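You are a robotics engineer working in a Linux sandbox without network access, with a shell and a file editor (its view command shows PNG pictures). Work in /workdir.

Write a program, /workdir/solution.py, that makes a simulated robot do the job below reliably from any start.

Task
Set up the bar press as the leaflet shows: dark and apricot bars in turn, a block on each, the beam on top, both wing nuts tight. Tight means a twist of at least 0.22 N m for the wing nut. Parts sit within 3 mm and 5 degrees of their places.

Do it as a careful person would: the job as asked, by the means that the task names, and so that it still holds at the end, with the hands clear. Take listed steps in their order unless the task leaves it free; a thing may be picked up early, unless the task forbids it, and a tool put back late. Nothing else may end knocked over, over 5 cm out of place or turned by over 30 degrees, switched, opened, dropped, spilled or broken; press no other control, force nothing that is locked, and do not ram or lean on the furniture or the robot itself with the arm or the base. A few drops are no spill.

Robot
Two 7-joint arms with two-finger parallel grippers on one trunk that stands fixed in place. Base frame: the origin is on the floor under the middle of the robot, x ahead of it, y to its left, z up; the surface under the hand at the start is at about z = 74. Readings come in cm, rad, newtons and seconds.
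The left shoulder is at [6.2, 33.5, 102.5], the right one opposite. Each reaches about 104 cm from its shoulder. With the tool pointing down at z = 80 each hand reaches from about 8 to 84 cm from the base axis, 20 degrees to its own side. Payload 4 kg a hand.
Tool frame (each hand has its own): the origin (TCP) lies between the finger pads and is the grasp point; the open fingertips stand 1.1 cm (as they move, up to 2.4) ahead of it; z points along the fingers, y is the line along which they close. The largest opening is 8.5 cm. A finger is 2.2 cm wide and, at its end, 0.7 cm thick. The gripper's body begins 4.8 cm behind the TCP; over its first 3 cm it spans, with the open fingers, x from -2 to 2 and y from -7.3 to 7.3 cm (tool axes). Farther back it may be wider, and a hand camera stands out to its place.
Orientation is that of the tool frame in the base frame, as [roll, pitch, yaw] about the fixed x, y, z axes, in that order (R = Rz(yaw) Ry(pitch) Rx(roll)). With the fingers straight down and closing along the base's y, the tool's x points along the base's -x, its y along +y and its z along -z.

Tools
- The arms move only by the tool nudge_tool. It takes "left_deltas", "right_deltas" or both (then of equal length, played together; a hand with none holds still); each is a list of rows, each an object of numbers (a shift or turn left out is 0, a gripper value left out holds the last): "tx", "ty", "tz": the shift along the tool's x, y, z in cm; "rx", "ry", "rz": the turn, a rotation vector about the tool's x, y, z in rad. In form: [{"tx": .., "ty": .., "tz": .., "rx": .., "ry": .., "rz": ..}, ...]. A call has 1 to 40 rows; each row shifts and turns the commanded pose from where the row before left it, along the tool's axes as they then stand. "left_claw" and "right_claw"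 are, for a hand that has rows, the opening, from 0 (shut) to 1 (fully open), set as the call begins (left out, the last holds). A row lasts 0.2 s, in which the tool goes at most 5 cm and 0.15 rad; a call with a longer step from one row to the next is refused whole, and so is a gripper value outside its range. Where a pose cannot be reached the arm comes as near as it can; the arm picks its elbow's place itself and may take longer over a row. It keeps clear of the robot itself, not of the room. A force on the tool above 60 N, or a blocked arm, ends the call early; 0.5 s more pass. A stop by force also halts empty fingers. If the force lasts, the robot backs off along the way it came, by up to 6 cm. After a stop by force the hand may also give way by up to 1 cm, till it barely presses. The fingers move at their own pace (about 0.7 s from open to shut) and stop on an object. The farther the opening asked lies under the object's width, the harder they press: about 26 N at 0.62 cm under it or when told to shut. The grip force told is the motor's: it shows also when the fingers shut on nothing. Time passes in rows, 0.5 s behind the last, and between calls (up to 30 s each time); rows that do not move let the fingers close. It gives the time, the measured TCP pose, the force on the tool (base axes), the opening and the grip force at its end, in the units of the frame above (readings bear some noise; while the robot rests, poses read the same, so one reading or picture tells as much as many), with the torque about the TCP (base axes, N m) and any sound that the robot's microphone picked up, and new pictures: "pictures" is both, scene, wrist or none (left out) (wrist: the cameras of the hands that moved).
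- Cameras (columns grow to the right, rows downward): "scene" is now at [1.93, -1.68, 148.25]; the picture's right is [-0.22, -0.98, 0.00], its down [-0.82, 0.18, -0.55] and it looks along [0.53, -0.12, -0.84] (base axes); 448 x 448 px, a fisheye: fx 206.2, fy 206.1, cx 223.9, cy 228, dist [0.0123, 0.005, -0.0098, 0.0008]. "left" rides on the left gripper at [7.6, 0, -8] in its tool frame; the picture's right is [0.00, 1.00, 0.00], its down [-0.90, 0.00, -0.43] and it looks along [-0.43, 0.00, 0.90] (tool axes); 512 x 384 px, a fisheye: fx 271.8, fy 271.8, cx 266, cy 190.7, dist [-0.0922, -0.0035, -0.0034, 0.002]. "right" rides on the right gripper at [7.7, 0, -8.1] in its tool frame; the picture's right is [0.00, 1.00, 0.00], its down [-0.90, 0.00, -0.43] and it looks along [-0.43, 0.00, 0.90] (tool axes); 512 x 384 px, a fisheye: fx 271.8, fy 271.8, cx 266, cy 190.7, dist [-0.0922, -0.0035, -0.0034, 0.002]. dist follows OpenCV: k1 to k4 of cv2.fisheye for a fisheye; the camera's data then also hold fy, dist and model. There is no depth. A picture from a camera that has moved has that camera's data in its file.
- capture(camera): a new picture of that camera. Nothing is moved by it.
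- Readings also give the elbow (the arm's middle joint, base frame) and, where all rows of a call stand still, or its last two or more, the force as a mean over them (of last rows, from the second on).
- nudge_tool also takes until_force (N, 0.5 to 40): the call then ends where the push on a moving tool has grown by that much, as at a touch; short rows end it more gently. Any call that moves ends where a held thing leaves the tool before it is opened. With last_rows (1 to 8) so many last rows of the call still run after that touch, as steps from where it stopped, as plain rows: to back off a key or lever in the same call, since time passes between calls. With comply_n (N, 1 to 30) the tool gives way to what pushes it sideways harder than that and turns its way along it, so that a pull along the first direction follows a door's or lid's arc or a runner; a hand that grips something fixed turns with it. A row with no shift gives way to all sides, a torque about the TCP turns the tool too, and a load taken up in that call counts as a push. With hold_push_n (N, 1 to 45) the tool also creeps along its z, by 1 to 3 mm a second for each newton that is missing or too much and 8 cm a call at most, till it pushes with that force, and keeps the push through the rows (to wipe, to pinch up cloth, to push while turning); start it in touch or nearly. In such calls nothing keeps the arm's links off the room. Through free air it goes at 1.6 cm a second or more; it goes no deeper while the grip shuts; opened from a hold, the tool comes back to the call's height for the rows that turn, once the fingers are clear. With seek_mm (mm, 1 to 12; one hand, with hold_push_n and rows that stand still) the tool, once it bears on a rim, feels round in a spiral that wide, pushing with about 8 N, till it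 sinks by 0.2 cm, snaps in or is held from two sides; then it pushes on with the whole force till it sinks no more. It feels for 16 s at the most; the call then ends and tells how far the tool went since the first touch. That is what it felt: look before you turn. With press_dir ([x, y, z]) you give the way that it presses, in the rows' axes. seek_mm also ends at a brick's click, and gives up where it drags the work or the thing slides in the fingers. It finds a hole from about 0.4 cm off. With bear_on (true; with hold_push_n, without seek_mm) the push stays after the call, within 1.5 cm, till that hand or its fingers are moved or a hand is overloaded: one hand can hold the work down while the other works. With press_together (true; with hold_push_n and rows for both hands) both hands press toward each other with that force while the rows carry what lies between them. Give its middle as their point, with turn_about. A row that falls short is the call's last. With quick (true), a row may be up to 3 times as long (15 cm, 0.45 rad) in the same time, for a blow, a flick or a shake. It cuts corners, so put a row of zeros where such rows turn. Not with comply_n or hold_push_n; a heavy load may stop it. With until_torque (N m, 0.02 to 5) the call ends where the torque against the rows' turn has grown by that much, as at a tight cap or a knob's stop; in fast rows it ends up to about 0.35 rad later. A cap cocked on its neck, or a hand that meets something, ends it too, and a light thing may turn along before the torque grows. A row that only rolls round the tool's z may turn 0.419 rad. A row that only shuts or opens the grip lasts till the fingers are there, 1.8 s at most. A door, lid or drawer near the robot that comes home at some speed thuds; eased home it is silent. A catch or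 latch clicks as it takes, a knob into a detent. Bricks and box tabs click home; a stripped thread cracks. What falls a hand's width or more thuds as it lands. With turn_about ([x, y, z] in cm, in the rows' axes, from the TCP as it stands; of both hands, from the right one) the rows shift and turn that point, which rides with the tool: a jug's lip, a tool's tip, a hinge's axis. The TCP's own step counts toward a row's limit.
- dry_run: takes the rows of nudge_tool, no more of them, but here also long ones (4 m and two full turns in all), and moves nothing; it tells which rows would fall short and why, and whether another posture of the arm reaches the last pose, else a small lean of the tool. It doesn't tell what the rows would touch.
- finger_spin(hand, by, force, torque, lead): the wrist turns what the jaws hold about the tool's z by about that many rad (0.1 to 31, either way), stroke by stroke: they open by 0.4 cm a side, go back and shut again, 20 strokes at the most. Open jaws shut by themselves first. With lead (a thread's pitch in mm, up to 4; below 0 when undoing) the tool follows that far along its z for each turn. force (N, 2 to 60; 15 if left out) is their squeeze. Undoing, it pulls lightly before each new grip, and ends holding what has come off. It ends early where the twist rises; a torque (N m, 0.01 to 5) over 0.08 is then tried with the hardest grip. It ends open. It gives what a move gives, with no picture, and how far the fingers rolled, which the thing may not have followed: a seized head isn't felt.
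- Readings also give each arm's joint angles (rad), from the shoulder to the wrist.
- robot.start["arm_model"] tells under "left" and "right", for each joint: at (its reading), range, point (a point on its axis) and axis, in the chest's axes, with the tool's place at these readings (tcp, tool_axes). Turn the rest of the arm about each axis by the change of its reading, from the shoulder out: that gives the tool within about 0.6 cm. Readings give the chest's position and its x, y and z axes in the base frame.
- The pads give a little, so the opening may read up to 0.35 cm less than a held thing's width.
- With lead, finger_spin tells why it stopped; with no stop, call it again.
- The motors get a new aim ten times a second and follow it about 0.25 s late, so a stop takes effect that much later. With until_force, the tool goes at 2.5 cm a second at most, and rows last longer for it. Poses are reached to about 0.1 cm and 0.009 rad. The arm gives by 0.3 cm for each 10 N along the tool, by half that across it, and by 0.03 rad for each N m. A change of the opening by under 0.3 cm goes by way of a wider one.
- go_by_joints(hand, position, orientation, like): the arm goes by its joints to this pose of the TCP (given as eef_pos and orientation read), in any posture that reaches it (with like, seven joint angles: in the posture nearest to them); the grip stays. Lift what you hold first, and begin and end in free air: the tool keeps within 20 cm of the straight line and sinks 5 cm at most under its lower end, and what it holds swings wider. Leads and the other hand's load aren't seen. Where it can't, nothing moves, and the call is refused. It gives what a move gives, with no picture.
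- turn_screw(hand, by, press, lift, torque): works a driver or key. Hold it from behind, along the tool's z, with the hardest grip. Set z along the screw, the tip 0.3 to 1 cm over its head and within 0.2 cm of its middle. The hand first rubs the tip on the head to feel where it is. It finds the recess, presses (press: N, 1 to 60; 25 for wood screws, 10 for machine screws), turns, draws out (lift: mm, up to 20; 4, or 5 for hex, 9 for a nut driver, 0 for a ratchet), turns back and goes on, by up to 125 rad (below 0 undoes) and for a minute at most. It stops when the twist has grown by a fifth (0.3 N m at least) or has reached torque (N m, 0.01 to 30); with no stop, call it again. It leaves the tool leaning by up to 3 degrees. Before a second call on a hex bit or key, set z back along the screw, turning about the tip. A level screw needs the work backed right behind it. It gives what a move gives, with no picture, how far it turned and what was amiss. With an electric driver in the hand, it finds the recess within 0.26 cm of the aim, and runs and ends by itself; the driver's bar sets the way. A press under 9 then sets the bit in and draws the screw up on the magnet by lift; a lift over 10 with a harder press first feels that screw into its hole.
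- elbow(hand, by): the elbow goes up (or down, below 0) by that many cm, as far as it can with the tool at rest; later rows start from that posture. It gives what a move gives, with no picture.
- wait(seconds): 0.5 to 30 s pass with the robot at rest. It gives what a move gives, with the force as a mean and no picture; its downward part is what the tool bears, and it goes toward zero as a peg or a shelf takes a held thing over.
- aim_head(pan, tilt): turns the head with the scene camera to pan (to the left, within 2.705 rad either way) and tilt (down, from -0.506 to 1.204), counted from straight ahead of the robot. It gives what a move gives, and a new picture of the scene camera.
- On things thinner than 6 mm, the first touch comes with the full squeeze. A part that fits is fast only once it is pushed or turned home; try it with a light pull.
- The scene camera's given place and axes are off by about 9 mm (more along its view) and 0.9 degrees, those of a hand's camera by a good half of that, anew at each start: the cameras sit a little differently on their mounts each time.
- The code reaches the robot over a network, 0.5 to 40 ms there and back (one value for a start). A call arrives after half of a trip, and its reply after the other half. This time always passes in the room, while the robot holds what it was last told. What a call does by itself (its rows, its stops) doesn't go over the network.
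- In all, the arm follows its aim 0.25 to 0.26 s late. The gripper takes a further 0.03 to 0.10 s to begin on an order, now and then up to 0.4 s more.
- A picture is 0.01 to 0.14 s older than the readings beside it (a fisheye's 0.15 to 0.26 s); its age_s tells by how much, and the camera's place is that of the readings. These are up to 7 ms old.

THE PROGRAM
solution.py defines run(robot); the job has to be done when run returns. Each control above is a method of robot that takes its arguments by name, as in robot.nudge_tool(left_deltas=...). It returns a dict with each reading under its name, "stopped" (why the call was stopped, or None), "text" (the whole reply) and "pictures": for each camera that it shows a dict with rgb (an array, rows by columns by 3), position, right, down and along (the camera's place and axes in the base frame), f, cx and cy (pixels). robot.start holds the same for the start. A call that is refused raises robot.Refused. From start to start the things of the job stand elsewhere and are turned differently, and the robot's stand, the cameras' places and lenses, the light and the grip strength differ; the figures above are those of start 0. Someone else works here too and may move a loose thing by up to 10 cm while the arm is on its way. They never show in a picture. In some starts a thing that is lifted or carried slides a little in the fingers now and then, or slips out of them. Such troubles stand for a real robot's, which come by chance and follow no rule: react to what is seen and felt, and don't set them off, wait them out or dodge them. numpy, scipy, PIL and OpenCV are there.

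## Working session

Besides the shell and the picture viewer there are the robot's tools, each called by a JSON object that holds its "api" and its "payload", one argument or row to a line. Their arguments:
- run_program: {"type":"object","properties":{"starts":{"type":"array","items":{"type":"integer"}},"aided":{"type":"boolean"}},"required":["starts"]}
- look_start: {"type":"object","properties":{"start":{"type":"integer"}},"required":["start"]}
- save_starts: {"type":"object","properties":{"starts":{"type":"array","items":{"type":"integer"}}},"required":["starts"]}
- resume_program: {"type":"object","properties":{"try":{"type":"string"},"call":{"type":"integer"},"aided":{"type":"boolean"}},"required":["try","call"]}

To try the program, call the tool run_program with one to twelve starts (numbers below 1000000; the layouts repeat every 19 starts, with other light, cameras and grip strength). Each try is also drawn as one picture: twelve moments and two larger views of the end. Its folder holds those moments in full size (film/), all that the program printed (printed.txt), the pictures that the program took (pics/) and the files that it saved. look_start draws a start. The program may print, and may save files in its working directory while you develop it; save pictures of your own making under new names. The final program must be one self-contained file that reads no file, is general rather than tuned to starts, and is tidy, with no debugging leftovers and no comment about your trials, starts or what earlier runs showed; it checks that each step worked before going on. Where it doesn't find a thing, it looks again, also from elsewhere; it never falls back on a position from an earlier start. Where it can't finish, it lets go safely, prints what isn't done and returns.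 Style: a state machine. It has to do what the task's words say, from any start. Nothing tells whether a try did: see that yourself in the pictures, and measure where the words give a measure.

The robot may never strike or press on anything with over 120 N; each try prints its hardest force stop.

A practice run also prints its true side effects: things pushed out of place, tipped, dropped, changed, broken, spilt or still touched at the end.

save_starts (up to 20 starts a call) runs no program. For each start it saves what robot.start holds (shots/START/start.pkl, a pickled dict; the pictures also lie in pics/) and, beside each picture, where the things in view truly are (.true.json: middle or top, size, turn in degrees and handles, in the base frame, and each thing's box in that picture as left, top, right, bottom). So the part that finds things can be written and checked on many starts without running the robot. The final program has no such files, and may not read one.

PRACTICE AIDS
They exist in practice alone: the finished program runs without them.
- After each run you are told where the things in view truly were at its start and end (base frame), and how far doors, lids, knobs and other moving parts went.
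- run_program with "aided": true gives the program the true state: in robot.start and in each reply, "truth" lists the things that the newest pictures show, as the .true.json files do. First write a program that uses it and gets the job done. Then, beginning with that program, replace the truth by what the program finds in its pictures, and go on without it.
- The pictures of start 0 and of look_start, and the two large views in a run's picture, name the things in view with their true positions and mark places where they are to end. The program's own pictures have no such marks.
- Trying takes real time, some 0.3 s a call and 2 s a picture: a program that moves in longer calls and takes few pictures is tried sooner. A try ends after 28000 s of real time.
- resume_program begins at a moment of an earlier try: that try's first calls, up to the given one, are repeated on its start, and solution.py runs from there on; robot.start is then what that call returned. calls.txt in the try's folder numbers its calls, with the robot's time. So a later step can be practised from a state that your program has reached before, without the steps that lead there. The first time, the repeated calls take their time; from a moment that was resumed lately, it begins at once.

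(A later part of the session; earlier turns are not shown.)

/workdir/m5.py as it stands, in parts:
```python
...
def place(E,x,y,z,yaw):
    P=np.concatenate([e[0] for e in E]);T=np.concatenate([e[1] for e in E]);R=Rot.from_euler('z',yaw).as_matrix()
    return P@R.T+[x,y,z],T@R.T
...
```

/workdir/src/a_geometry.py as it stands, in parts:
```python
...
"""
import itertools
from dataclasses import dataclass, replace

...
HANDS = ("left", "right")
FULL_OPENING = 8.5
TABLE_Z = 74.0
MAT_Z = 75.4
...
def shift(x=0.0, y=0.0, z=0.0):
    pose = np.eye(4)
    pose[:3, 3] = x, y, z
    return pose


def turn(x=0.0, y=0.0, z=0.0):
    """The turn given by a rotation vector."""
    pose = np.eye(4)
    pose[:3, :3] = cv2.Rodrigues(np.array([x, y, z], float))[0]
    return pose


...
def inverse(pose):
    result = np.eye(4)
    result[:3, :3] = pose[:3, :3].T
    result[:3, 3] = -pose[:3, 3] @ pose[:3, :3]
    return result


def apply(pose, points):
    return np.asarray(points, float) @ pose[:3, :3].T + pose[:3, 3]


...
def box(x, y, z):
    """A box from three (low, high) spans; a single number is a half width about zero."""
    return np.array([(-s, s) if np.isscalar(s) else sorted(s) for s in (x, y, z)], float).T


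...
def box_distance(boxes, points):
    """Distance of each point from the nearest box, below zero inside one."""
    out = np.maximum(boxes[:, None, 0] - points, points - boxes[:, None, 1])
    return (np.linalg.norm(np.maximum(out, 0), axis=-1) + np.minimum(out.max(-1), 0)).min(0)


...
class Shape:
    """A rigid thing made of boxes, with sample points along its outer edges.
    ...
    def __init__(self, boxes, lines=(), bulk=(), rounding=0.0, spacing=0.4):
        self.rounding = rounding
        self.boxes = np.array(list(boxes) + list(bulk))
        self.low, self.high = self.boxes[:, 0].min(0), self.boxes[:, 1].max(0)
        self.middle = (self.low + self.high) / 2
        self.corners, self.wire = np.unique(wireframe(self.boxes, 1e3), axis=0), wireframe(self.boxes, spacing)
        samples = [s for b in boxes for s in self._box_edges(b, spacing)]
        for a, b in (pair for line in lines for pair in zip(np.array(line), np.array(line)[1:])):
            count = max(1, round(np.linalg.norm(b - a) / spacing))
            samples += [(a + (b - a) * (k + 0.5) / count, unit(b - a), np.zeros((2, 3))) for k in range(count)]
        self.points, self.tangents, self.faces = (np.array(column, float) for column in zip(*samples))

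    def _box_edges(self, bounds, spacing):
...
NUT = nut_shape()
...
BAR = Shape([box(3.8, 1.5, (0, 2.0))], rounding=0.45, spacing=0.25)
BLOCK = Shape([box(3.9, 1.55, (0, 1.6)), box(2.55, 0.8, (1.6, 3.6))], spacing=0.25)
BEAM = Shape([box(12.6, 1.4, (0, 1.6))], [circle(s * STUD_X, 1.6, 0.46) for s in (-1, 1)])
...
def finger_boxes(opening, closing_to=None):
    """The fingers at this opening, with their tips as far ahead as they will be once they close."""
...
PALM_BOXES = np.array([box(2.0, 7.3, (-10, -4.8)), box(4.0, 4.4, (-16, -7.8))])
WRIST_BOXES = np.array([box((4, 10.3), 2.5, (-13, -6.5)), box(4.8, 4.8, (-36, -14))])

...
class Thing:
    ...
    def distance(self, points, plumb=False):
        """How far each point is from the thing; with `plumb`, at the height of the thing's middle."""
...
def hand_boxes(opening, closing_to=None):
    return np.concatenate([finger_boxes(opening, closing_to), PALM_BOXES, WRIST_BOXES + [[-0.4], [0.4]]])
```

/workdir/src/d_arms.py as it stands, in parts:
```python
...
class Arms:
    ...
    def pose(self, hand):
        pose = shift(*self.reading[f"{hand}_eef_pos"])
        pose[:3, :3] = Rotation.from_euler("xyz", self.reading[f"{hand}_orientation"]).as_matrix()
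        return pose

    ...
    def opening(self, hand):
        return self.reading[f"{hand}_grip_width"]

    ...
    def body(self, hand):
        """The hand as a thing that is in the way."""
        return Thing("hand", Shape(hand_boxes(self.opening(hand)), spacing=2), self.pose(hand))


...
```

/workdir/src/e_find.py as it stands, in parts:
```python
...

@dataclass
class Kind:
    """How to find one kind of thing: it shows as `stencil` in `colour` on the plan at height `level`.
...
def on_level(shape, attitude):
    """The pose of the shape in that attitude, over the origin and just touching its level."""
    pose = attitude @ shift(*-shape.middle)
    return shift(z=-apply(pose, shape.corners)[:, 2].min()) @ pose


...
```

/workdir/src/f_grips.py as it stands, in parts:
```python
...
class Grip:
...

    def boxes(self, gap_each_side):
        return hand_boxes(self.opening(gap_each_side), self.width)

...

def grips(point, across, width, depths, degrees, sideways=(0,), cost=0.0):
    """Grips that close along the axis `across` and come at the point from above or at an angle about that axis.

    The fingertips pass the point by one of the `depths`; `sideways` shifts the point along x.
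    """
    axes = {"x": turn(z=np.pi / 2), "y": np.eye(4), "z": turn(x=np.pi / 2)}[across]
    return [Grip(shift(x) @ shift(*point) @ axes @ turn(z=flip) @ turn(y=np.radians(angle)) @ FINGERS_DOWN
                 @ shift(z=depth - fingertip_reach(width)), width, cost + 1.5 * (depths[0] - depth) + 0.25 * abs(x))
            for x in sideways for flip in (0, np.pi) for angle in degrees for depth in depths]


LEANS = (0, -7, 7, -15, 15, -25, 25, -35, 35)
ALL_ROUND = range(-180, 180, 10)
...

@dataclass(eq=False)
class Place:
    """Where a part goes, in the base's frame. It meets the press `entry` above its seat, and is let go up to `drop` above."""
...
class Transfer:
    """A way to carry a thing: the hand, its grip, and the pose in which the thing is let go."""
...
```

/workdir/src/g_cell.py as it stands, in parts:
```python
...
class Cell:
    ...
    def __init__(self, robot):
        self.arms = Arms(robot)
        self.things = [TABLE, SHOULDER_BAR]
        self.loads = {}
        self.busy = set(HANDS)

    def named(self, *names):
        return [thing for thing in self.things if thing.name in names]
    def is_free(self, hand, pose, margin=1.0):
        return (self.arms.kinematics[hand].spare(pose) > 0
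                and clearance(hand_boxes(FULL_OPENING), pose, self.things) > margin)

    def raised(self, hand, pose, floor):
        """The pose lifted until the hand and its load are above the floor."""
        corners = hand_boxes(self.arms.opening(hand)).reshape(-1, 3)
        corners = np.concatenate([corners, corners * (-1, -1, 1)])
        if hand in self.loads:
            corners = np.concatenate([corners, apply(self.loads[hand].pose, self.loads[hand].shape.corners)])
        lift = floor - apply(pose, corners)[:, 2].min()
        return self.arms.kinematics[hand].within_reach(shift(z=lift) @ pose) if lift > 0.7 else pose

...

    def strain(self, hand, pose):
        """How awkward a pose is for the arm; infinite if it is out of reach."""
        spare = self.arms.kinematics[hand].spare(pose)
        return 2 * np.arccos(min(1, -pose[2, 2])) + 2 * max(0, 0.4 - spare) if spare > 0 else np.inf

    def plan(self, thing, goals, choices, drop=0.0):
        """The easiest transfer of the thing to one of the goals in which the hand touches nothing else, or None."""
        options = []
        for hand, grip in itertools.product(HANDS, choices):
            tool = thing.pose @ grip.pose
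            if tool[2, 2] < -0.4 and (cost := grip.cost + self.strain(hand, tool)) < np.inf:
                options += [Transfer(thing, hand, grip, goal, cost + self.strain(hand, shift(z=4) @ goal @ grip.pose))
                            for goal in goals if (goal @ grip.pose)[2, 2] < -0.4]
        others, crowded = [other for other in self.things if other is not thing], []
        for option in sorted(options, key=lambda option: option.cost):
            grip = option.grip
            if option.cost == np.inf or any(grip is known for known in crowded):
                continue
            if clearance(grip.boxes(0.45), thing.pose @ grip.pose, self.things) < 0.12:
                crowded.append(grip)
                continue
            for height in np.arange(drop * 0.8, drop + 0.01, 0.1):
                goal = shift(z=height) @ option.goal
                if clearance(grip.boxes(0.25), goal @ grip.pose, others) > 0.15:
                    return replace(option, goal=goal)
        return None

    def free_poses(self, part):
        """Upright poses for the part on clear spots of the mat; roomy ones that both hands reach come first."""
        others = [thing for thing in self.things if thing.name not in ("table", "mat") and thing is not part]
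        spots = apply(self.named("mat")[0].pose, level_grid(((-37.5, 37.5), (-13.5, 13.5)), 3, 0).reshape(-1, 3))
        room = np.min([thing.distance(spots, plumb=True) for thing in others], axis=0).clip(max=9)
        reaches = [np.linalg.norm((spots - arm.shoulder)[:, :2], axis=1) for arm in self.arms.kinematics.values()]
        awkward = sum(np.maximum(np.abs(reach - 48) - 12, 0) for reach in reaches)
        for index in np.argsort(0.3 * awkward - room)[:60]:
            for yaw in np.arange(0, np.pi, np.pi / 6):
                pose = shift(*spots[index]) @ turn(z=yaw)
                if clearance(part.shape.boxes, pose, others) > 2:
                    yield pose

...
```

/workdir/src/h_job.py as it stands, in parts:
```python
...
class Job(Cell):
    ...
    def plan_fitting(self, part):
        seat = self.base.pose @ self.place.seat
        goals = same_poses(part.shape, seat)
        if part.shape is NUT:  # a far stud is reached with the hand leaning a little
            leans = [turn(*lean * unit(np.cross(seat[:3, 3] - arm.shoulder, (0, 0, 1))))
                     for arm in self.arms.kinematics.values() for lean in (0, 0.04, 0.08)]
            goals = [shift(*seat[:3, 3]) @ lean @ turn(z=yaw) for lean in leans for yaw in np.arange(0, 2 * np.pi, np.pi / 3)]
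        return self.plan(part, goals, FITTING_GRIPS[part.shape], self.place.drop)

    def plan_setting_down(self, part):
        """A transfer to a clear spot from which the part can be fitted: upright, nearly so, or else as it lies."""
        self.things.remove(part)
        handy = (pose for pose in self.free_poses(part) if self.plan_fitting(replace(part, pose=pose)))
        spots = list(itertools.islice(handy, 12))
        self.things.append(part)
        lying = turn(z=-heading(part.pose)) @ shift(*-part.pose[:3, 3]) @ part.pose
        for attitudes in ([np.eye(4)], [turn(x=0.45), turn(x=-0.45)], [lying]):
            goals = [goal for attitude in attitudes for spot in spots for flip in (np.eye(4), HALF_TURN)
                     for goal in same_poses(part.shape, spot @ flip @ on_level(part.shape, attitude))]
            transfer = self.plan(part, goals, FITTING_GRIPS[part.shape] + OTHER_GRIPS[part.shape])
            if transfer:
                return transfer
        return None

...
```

View /workdir/v/a.png

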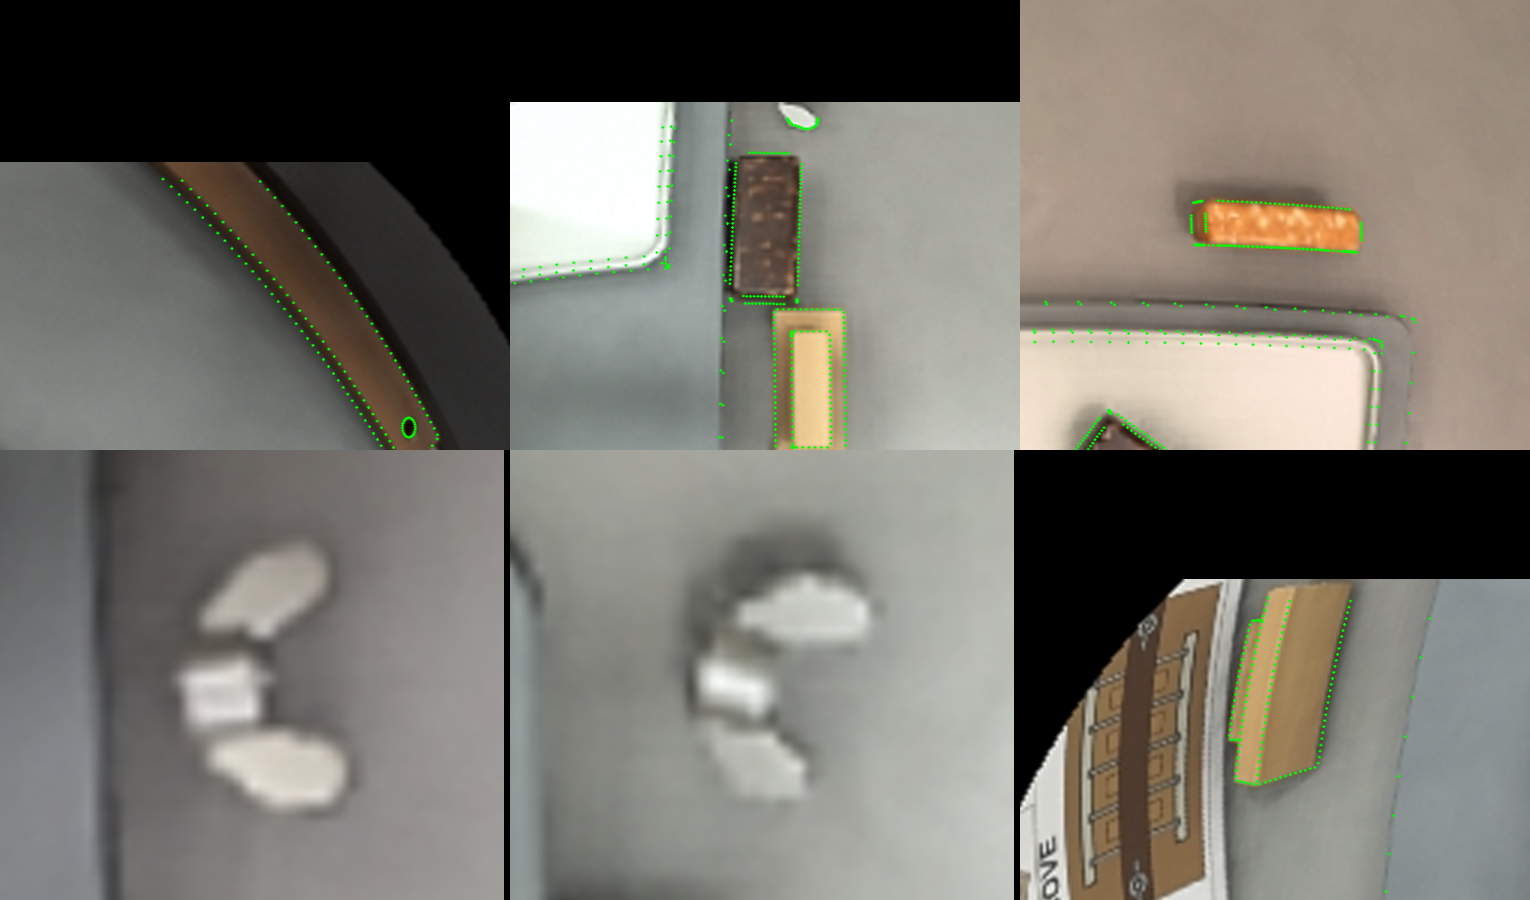

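```bash
cd /workdir; python - <<'E'
p='src/a_geometry.py'; s=open(p).read()
s=s.replace("import itertools\n","import functools\nimport itertools\n")
s=s.replace('''        self.points, self.tangents, self.faces = (np.array(column, float) for column in zip(*samples))
''','''        self.points, self.tangents, self.faces = (np.array([each[k] for each in samples], float) for k in range(3))
''')
a=s.index('\n\n\n\nSHOULDER_BAR')
s=s[:a]+'''


SHOULDER_BAR = Thing("shoulder bar", Shape([], bulk=[box((-3, 14), 42, (84, 89.7))], spacing=2), np.eye(4))
TABLE = Thing("table", Shape([], bulk=[box((19, 120), 90, (70, TABLE_Z))], spacing=50), np.eye(4))


def clearance(shape, pose, things):
    """How near a shape at that pose comes to any of the things, up to 3 cm; below zero if it cuts into one."""
    wire, nearest = apply(pose, shape.wire), 3.0
    low, high = wire.min(0) - nearest, wire.max(0) + nearest
    for thing in things:
        corners = apply(thing.pose, thing.shape.corners)
        if (corners.min(0) < high).all() and (corners.max(0) > low).all():
            close = wire[((wire > corners.min(0) - nearest) & (wire < corners.max(0) + nearest)).all(1)]
            nearest = thing.distance(close).min(initial=nearest)
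            if nearest < 0:
                break
            edges = apply(inverse(pose) @ thing.pose, thing.shape.wire)
            edges = edges[((edges > shape.low - nearest) & (edges < shape.high + nearest)).all(1)]
            nearest = box_distance(shape.boxes, edges).min(initial=nearest)
    return nearest


@functools.cache
def hand_shape(opening=FULL_OPENING, closing_to=None):
    return Shape([], bulk=[*finger_boxes(opening, closing_to), *PALM_BOXES, *WRIST_BOXES], spacing=0.5)


def lowest(shape, pose):
    return (shape.corners @ pose[2, :3]).min() + pose[2, 3]
'''
s=s.replace("WRIST_BOXES = np.array([box((4, 10.3), 2.5, (-13, -6.5)), box(4.8, 4.8, (-36, -14))])","WRIST_BOXES = np.array([box((3.6, 10.7), 2.9, (-13.4, -6.1)), box(5.2, 5.2, (-36, -13.6))])")
open(p,'w').write(s)
p='src/d_arms.py'; s=open(p).read()
s=s.replace('Shape(hand_boxes(self.opening(hand)), spacing=2)','hand_shape(round(self.opening(hand), 1))')
open(p,'w').write(s)
p='src/e_find.py'; s=open(p).read()
s=s.replace('shift(z=-apply(pose, shape.corners)[:, 2].min()) @ pose','shift(z=-lowest(shape, pose)) @ pose')
open(p,'w').write(s)
p='src/f_grips.py'; s=open(p).read()
s=s.replace('''    def boxes(self, gap_each_side):
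        return hand_boxes(self.opening(gap_each_side), self.width)''','''    def hand(self, gap_each_side):
        return hand_shape(self.opening(gap_each_side), self.width)''')
s=s.replace('''def grips(point, across, width, depths, degrees, sideways=(0,), cost=0.0):''','''def grips(point, across, width, depths, degrees, sideways=(0,), cost=0.0):''')
s=s.replace('''    axes = {"x": turn(z=np.pi / 2), "y": np.eye(4), "z": turn(x=np.pi / 2)}[across]
''','').replace("@ axes @ turn(z=flip)","@ across @ turn(z=flip)").replace("Grips that close along the axis `across` and come at the point from above or at an angle about that axis.","Grips that close along the y of the axes `across` and come at the point from above or at an angle about that y.")
s=s.replace('LEANS = (0,','ALONG_X, ALONG_Y, ALONG_Z = turn(z=np.pi / 2), np.eye(4), turn(x=np.pi / 2)\nLEANS = (0,')
for k in 'xyz': s=s.replace(f'"{k}",',f'ALONG_{k.upper()},')
a=s.index('    BAR: grips((0, 0, 1), ALONG_X'); b=s.index('    BLOCK: grips((0, 0, 0.9), ALONG_X')
s=s[:a]+'''    BAR: grips((0, 0, 1), ALONG_X, 7.6, [0.5, 0.1, -0.3], ALL_ROUND, cost=0.5)
    + grips((0, 0, 1), ALONG_Y, 3.0, [0.5, 0.1, -0.3, -0.5], ALL_ROUND, (0, -2, 2))
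    + grips((0, 0, 1), ALONG_Z, 2.0, [0.5, 0, -0.5], ALL_ROUND, (0, -2, 2)),
'''+s[b:]
a=s.index('    BEAM: grips((0, 0, 0.8), ALONG_Z'); b=s.index('}\nUPSIDE')
s=s[:a]+'''    BEAM: grips((0, 0, 0.8), ALONG_Z, 1.6, [0.6], ALL_ROUND, (0, -5, 5))
    + grips((0, 0, 1.1), ALONG_Y, 2.8, [0.3, 0], ALL_ROUND, (0, -5, 5)),
    NUT: grips((0, 0, 0.7), ALONG_Y, 1.75, [0.3], LEANS) + grips((0, 0, 1.6), ALONG_X, 4.24, [0.6], LEANS, cost=0.5)
    + [grip for cant in (-0.37, 0.37) for grip in grips((0, 0, 1.5), turn(z=cant) @ ALONG_X, 4.1, np.arange(1.05, 0.7, -0.05),
                                                        [side * angle for side in (-1, 1) for angle in range(81, 100, 3)])],
'''+s[b:]
open(p,'w').write(s)
p='src/g_cell.py'; s=open(p).read()
s=s.replace("clearance(hand_boxes(FULL_OPENING),","clearance(hand_shape(),")
a=s.index('        corners = hand_boxes('); b=s.index('        return self.arms.kinematics[hand].within_reach')
s=s[:a]+'''        lift = floor - lowest(hand_shape(1.0), pose)
        if hand in self.loads:
            lift = max(lift, floor - lowest(self.loads[hand].shape, pose @ self.loads[hand].pose))
'''+s[b:]
a=s.index('    def strain('); b=s.index('    def free_poses')
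s=s[:a]+'''    def strain(self, hand, pose):
        """How awkward a pose is for the arm; infinite if it is out of reach."""
        spare, lean = self.arms.kinematics[hand].spare(pose), np.arccos(min(1, -pose[2, 2]))
        return lean + lean ** 2 + 2 * max(0, 0.4 - spare) if spare > 0 else np.inf

    def plan(self, thing, goals, choices, rise=3.0, drop=0.0):
        """The easiest transfer of the thing to one of the goals in which the hand touches nothing else, or None.

        The hand has to reach `rise` above the goal, and may let go up to `drop` above it.
        """
        options, goals = [], np.array(goals)
        for grip in choices:
            tool, ends = thing.pose @ grip.pose, goals @ grip.pose
            if tool[2, 2] > -0.4 or lowest(grip.hand(0.45), tool) < TABLE_Z - 0.1:
                continue
            heights = (ends[:, 2, :3] @ grip.hand(0.25).corners.T).min(1) + ends[:, 2, 3]
            usable = np.flatnonzero((ends[:, 2, 2] < -0.4) & (heights > MAT_Z + 0.1))
            for hand in HANDS:
                if len(usable) and (cost := grip.cost + self.strain(hand, tool)) < np.inf:
                    options += [Transfer(thing, hand, grip, goals[k], cost + self.strain(hand, shift(z=rise) @ ends[k]))
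                                for k in usable]
        others, room = [other for other in self.things if other is not thing], {}
        for option in sorted((option for option in options if option.cost < np.inf), key=lambda option: option.cost):
            grip = option.grip
            if grip not in room:
                room[grip] = clearance(grip.hand(0.45), shift(z=0.1) @ thing.pose @ grip.pose, self.things)
            for height in np.arange(drop * 0.8, drop + 0.01, 0.1) if room[grip] > 0.1 else ():
                goal = shift(z=height) @ option.goal
                if clearance(grip.hand(0.25), goal @ grip.pose, others) > 0.1:
                    return replace(option, goal=goal)
        return None

'''+s[b:]
s=s.replace("clearance(part.shape.boxes, pose","clearance(part.shape, pose")
open(p,'w').write(s)
p='src/f_grips.py'; s=open(p).read()
s=s.replace("@dataclass\nclass Grip","@dataclass(eq=False)\nclass Grip"); open(p,'w').write(s)
p='src/h_job.py'; s=open(p).read()
s=s.replace("FITTING_GRIPS[part.shape], self.place.drop)","FITTING_GRIPS[part.shape], self.place.entry + 1, self.place.drop)").replace("(0, 0.04, 0.08)]","(0, 0.04, 0.07, 0.1)]")
s=s.replace("for pose in self.free_poses(part) if","for pose in itertools.islice(self.free_poses(part), 90) if")
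open(p,'w').write(s)
E
(OMP_NUM_THREADS=1 python t6.py 0 2 3 4 5 6 7 8 9 > /tmp/o1 2>&1 & OMP_NUM_THREADS=1 python t6.py 10 11 12 13 14 15 16 17 18 >/tmp/o2 2>&1; wait); cat /tmp/o1 /tmp/o2
```

```text
0 5 [block [ 56. -51.] 90 1s -> right w5.1 [ 41. -25.] tilt0 leans 50,40 c2.8]
2 3 p:l0.8
3 5 [apricot bar [ 69. -28.] 90 2s -> left w7.6 [ 42. -21.] tilt26 leans 50,14 c4.4]
4 9 [apricot bar [ 65. -48.] 0 4s -> right w7.6 [ 52. -10.] tilt0 leans 0,0 c0.5]
5 5 
6 5 
7 6 p:l0.9 [nut [ 58. -32.] 0 1s -> right w4.24 [46. -9.] tilt0 leans 25,25 c1.8]
8 15 [apricot bar [ 53. -40.] 90 3s -> right w7.6 [28.  0.] tilt0 leans 60,30 c4.4] [beam [20. 11.] 0 8s -> NONE]
9 4 [block [76. -8.] 112 1s -> right w7.8 [ 41. -21.] tilt68 leans 18,18 c1.5]
10 5 missing [dark bar [ 64. -16.] 90 1s -> left w7.6 [36. -3.] tilt0 leans 50,40 c5.0] [nut [ 38. -39.] 97 1s -> right w4.1 [30. -1.] tilt83 leans 1,1 c1.0]
11 6 d:l1.7
12 9 [dark bar [ 50. -43.] 0 4s -> right w3.0 [45. -8.] tilt0 leans 0,0 c1.5] [nut [ 58. -44.] 93 1s -> right w4.1 [29. -4.] tilt87 leans 1,1 c0.6]
13 4 
14 11 [apricot bar [ 54. -53.] 0 6s -> right w7.6 [ 41. -12.] tilt0 leans 0,0 c0.5] [block [ 43. -57.] 112 1s -> right w5.1 [ 39. -22.] tilt26 leans 42,44 c3.7]
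15 5 b:r0.9
16 5 
17 5 
18 4 
```

```bash
cd /workdir; ls; wc -l src/*.py; cat build.sh
```

```text
build.sh
dev.py
devrun.py
ex1.py
ex2.py
ex3.py
ex4.py
ex5.py
ex6.py
ex7.py
ex8.py
lib0.py
m1.py
m2.py
m3.py
m4.py
m5.py
m6.py
meas.py
pics
resume.txt
runs
shots
solution.py
src
start0
t1.py
t2.py
t3.py
t4.py
t5.py
t6.py
tools.py
upto.txt
v
  264 src/a_geometry.py
  154 src/b_view.py
   89 src/c_fit.py
  207 src/d_arms.py
  137 src/e_find.py
  111 src/f_grips.py
  135 src/g_cell.py
  468 src/h_job.py
 1565 total
#!/bin/bash
# usage: build.sh [extra files]  -> solution.py
cd /workdir
python - "$@" <<'P'
import sys,glob
parts=[open(f).read().strip('\n') for f in sorted(glob.glob('src/*.py'))+sys.argv[1:]]
open('solution.py','w').write('\n\n\n'.join(parts)+'\n')
P
python -c "import ast;ast.parse(open('solution.py').read())" && wc -l solution.py
```

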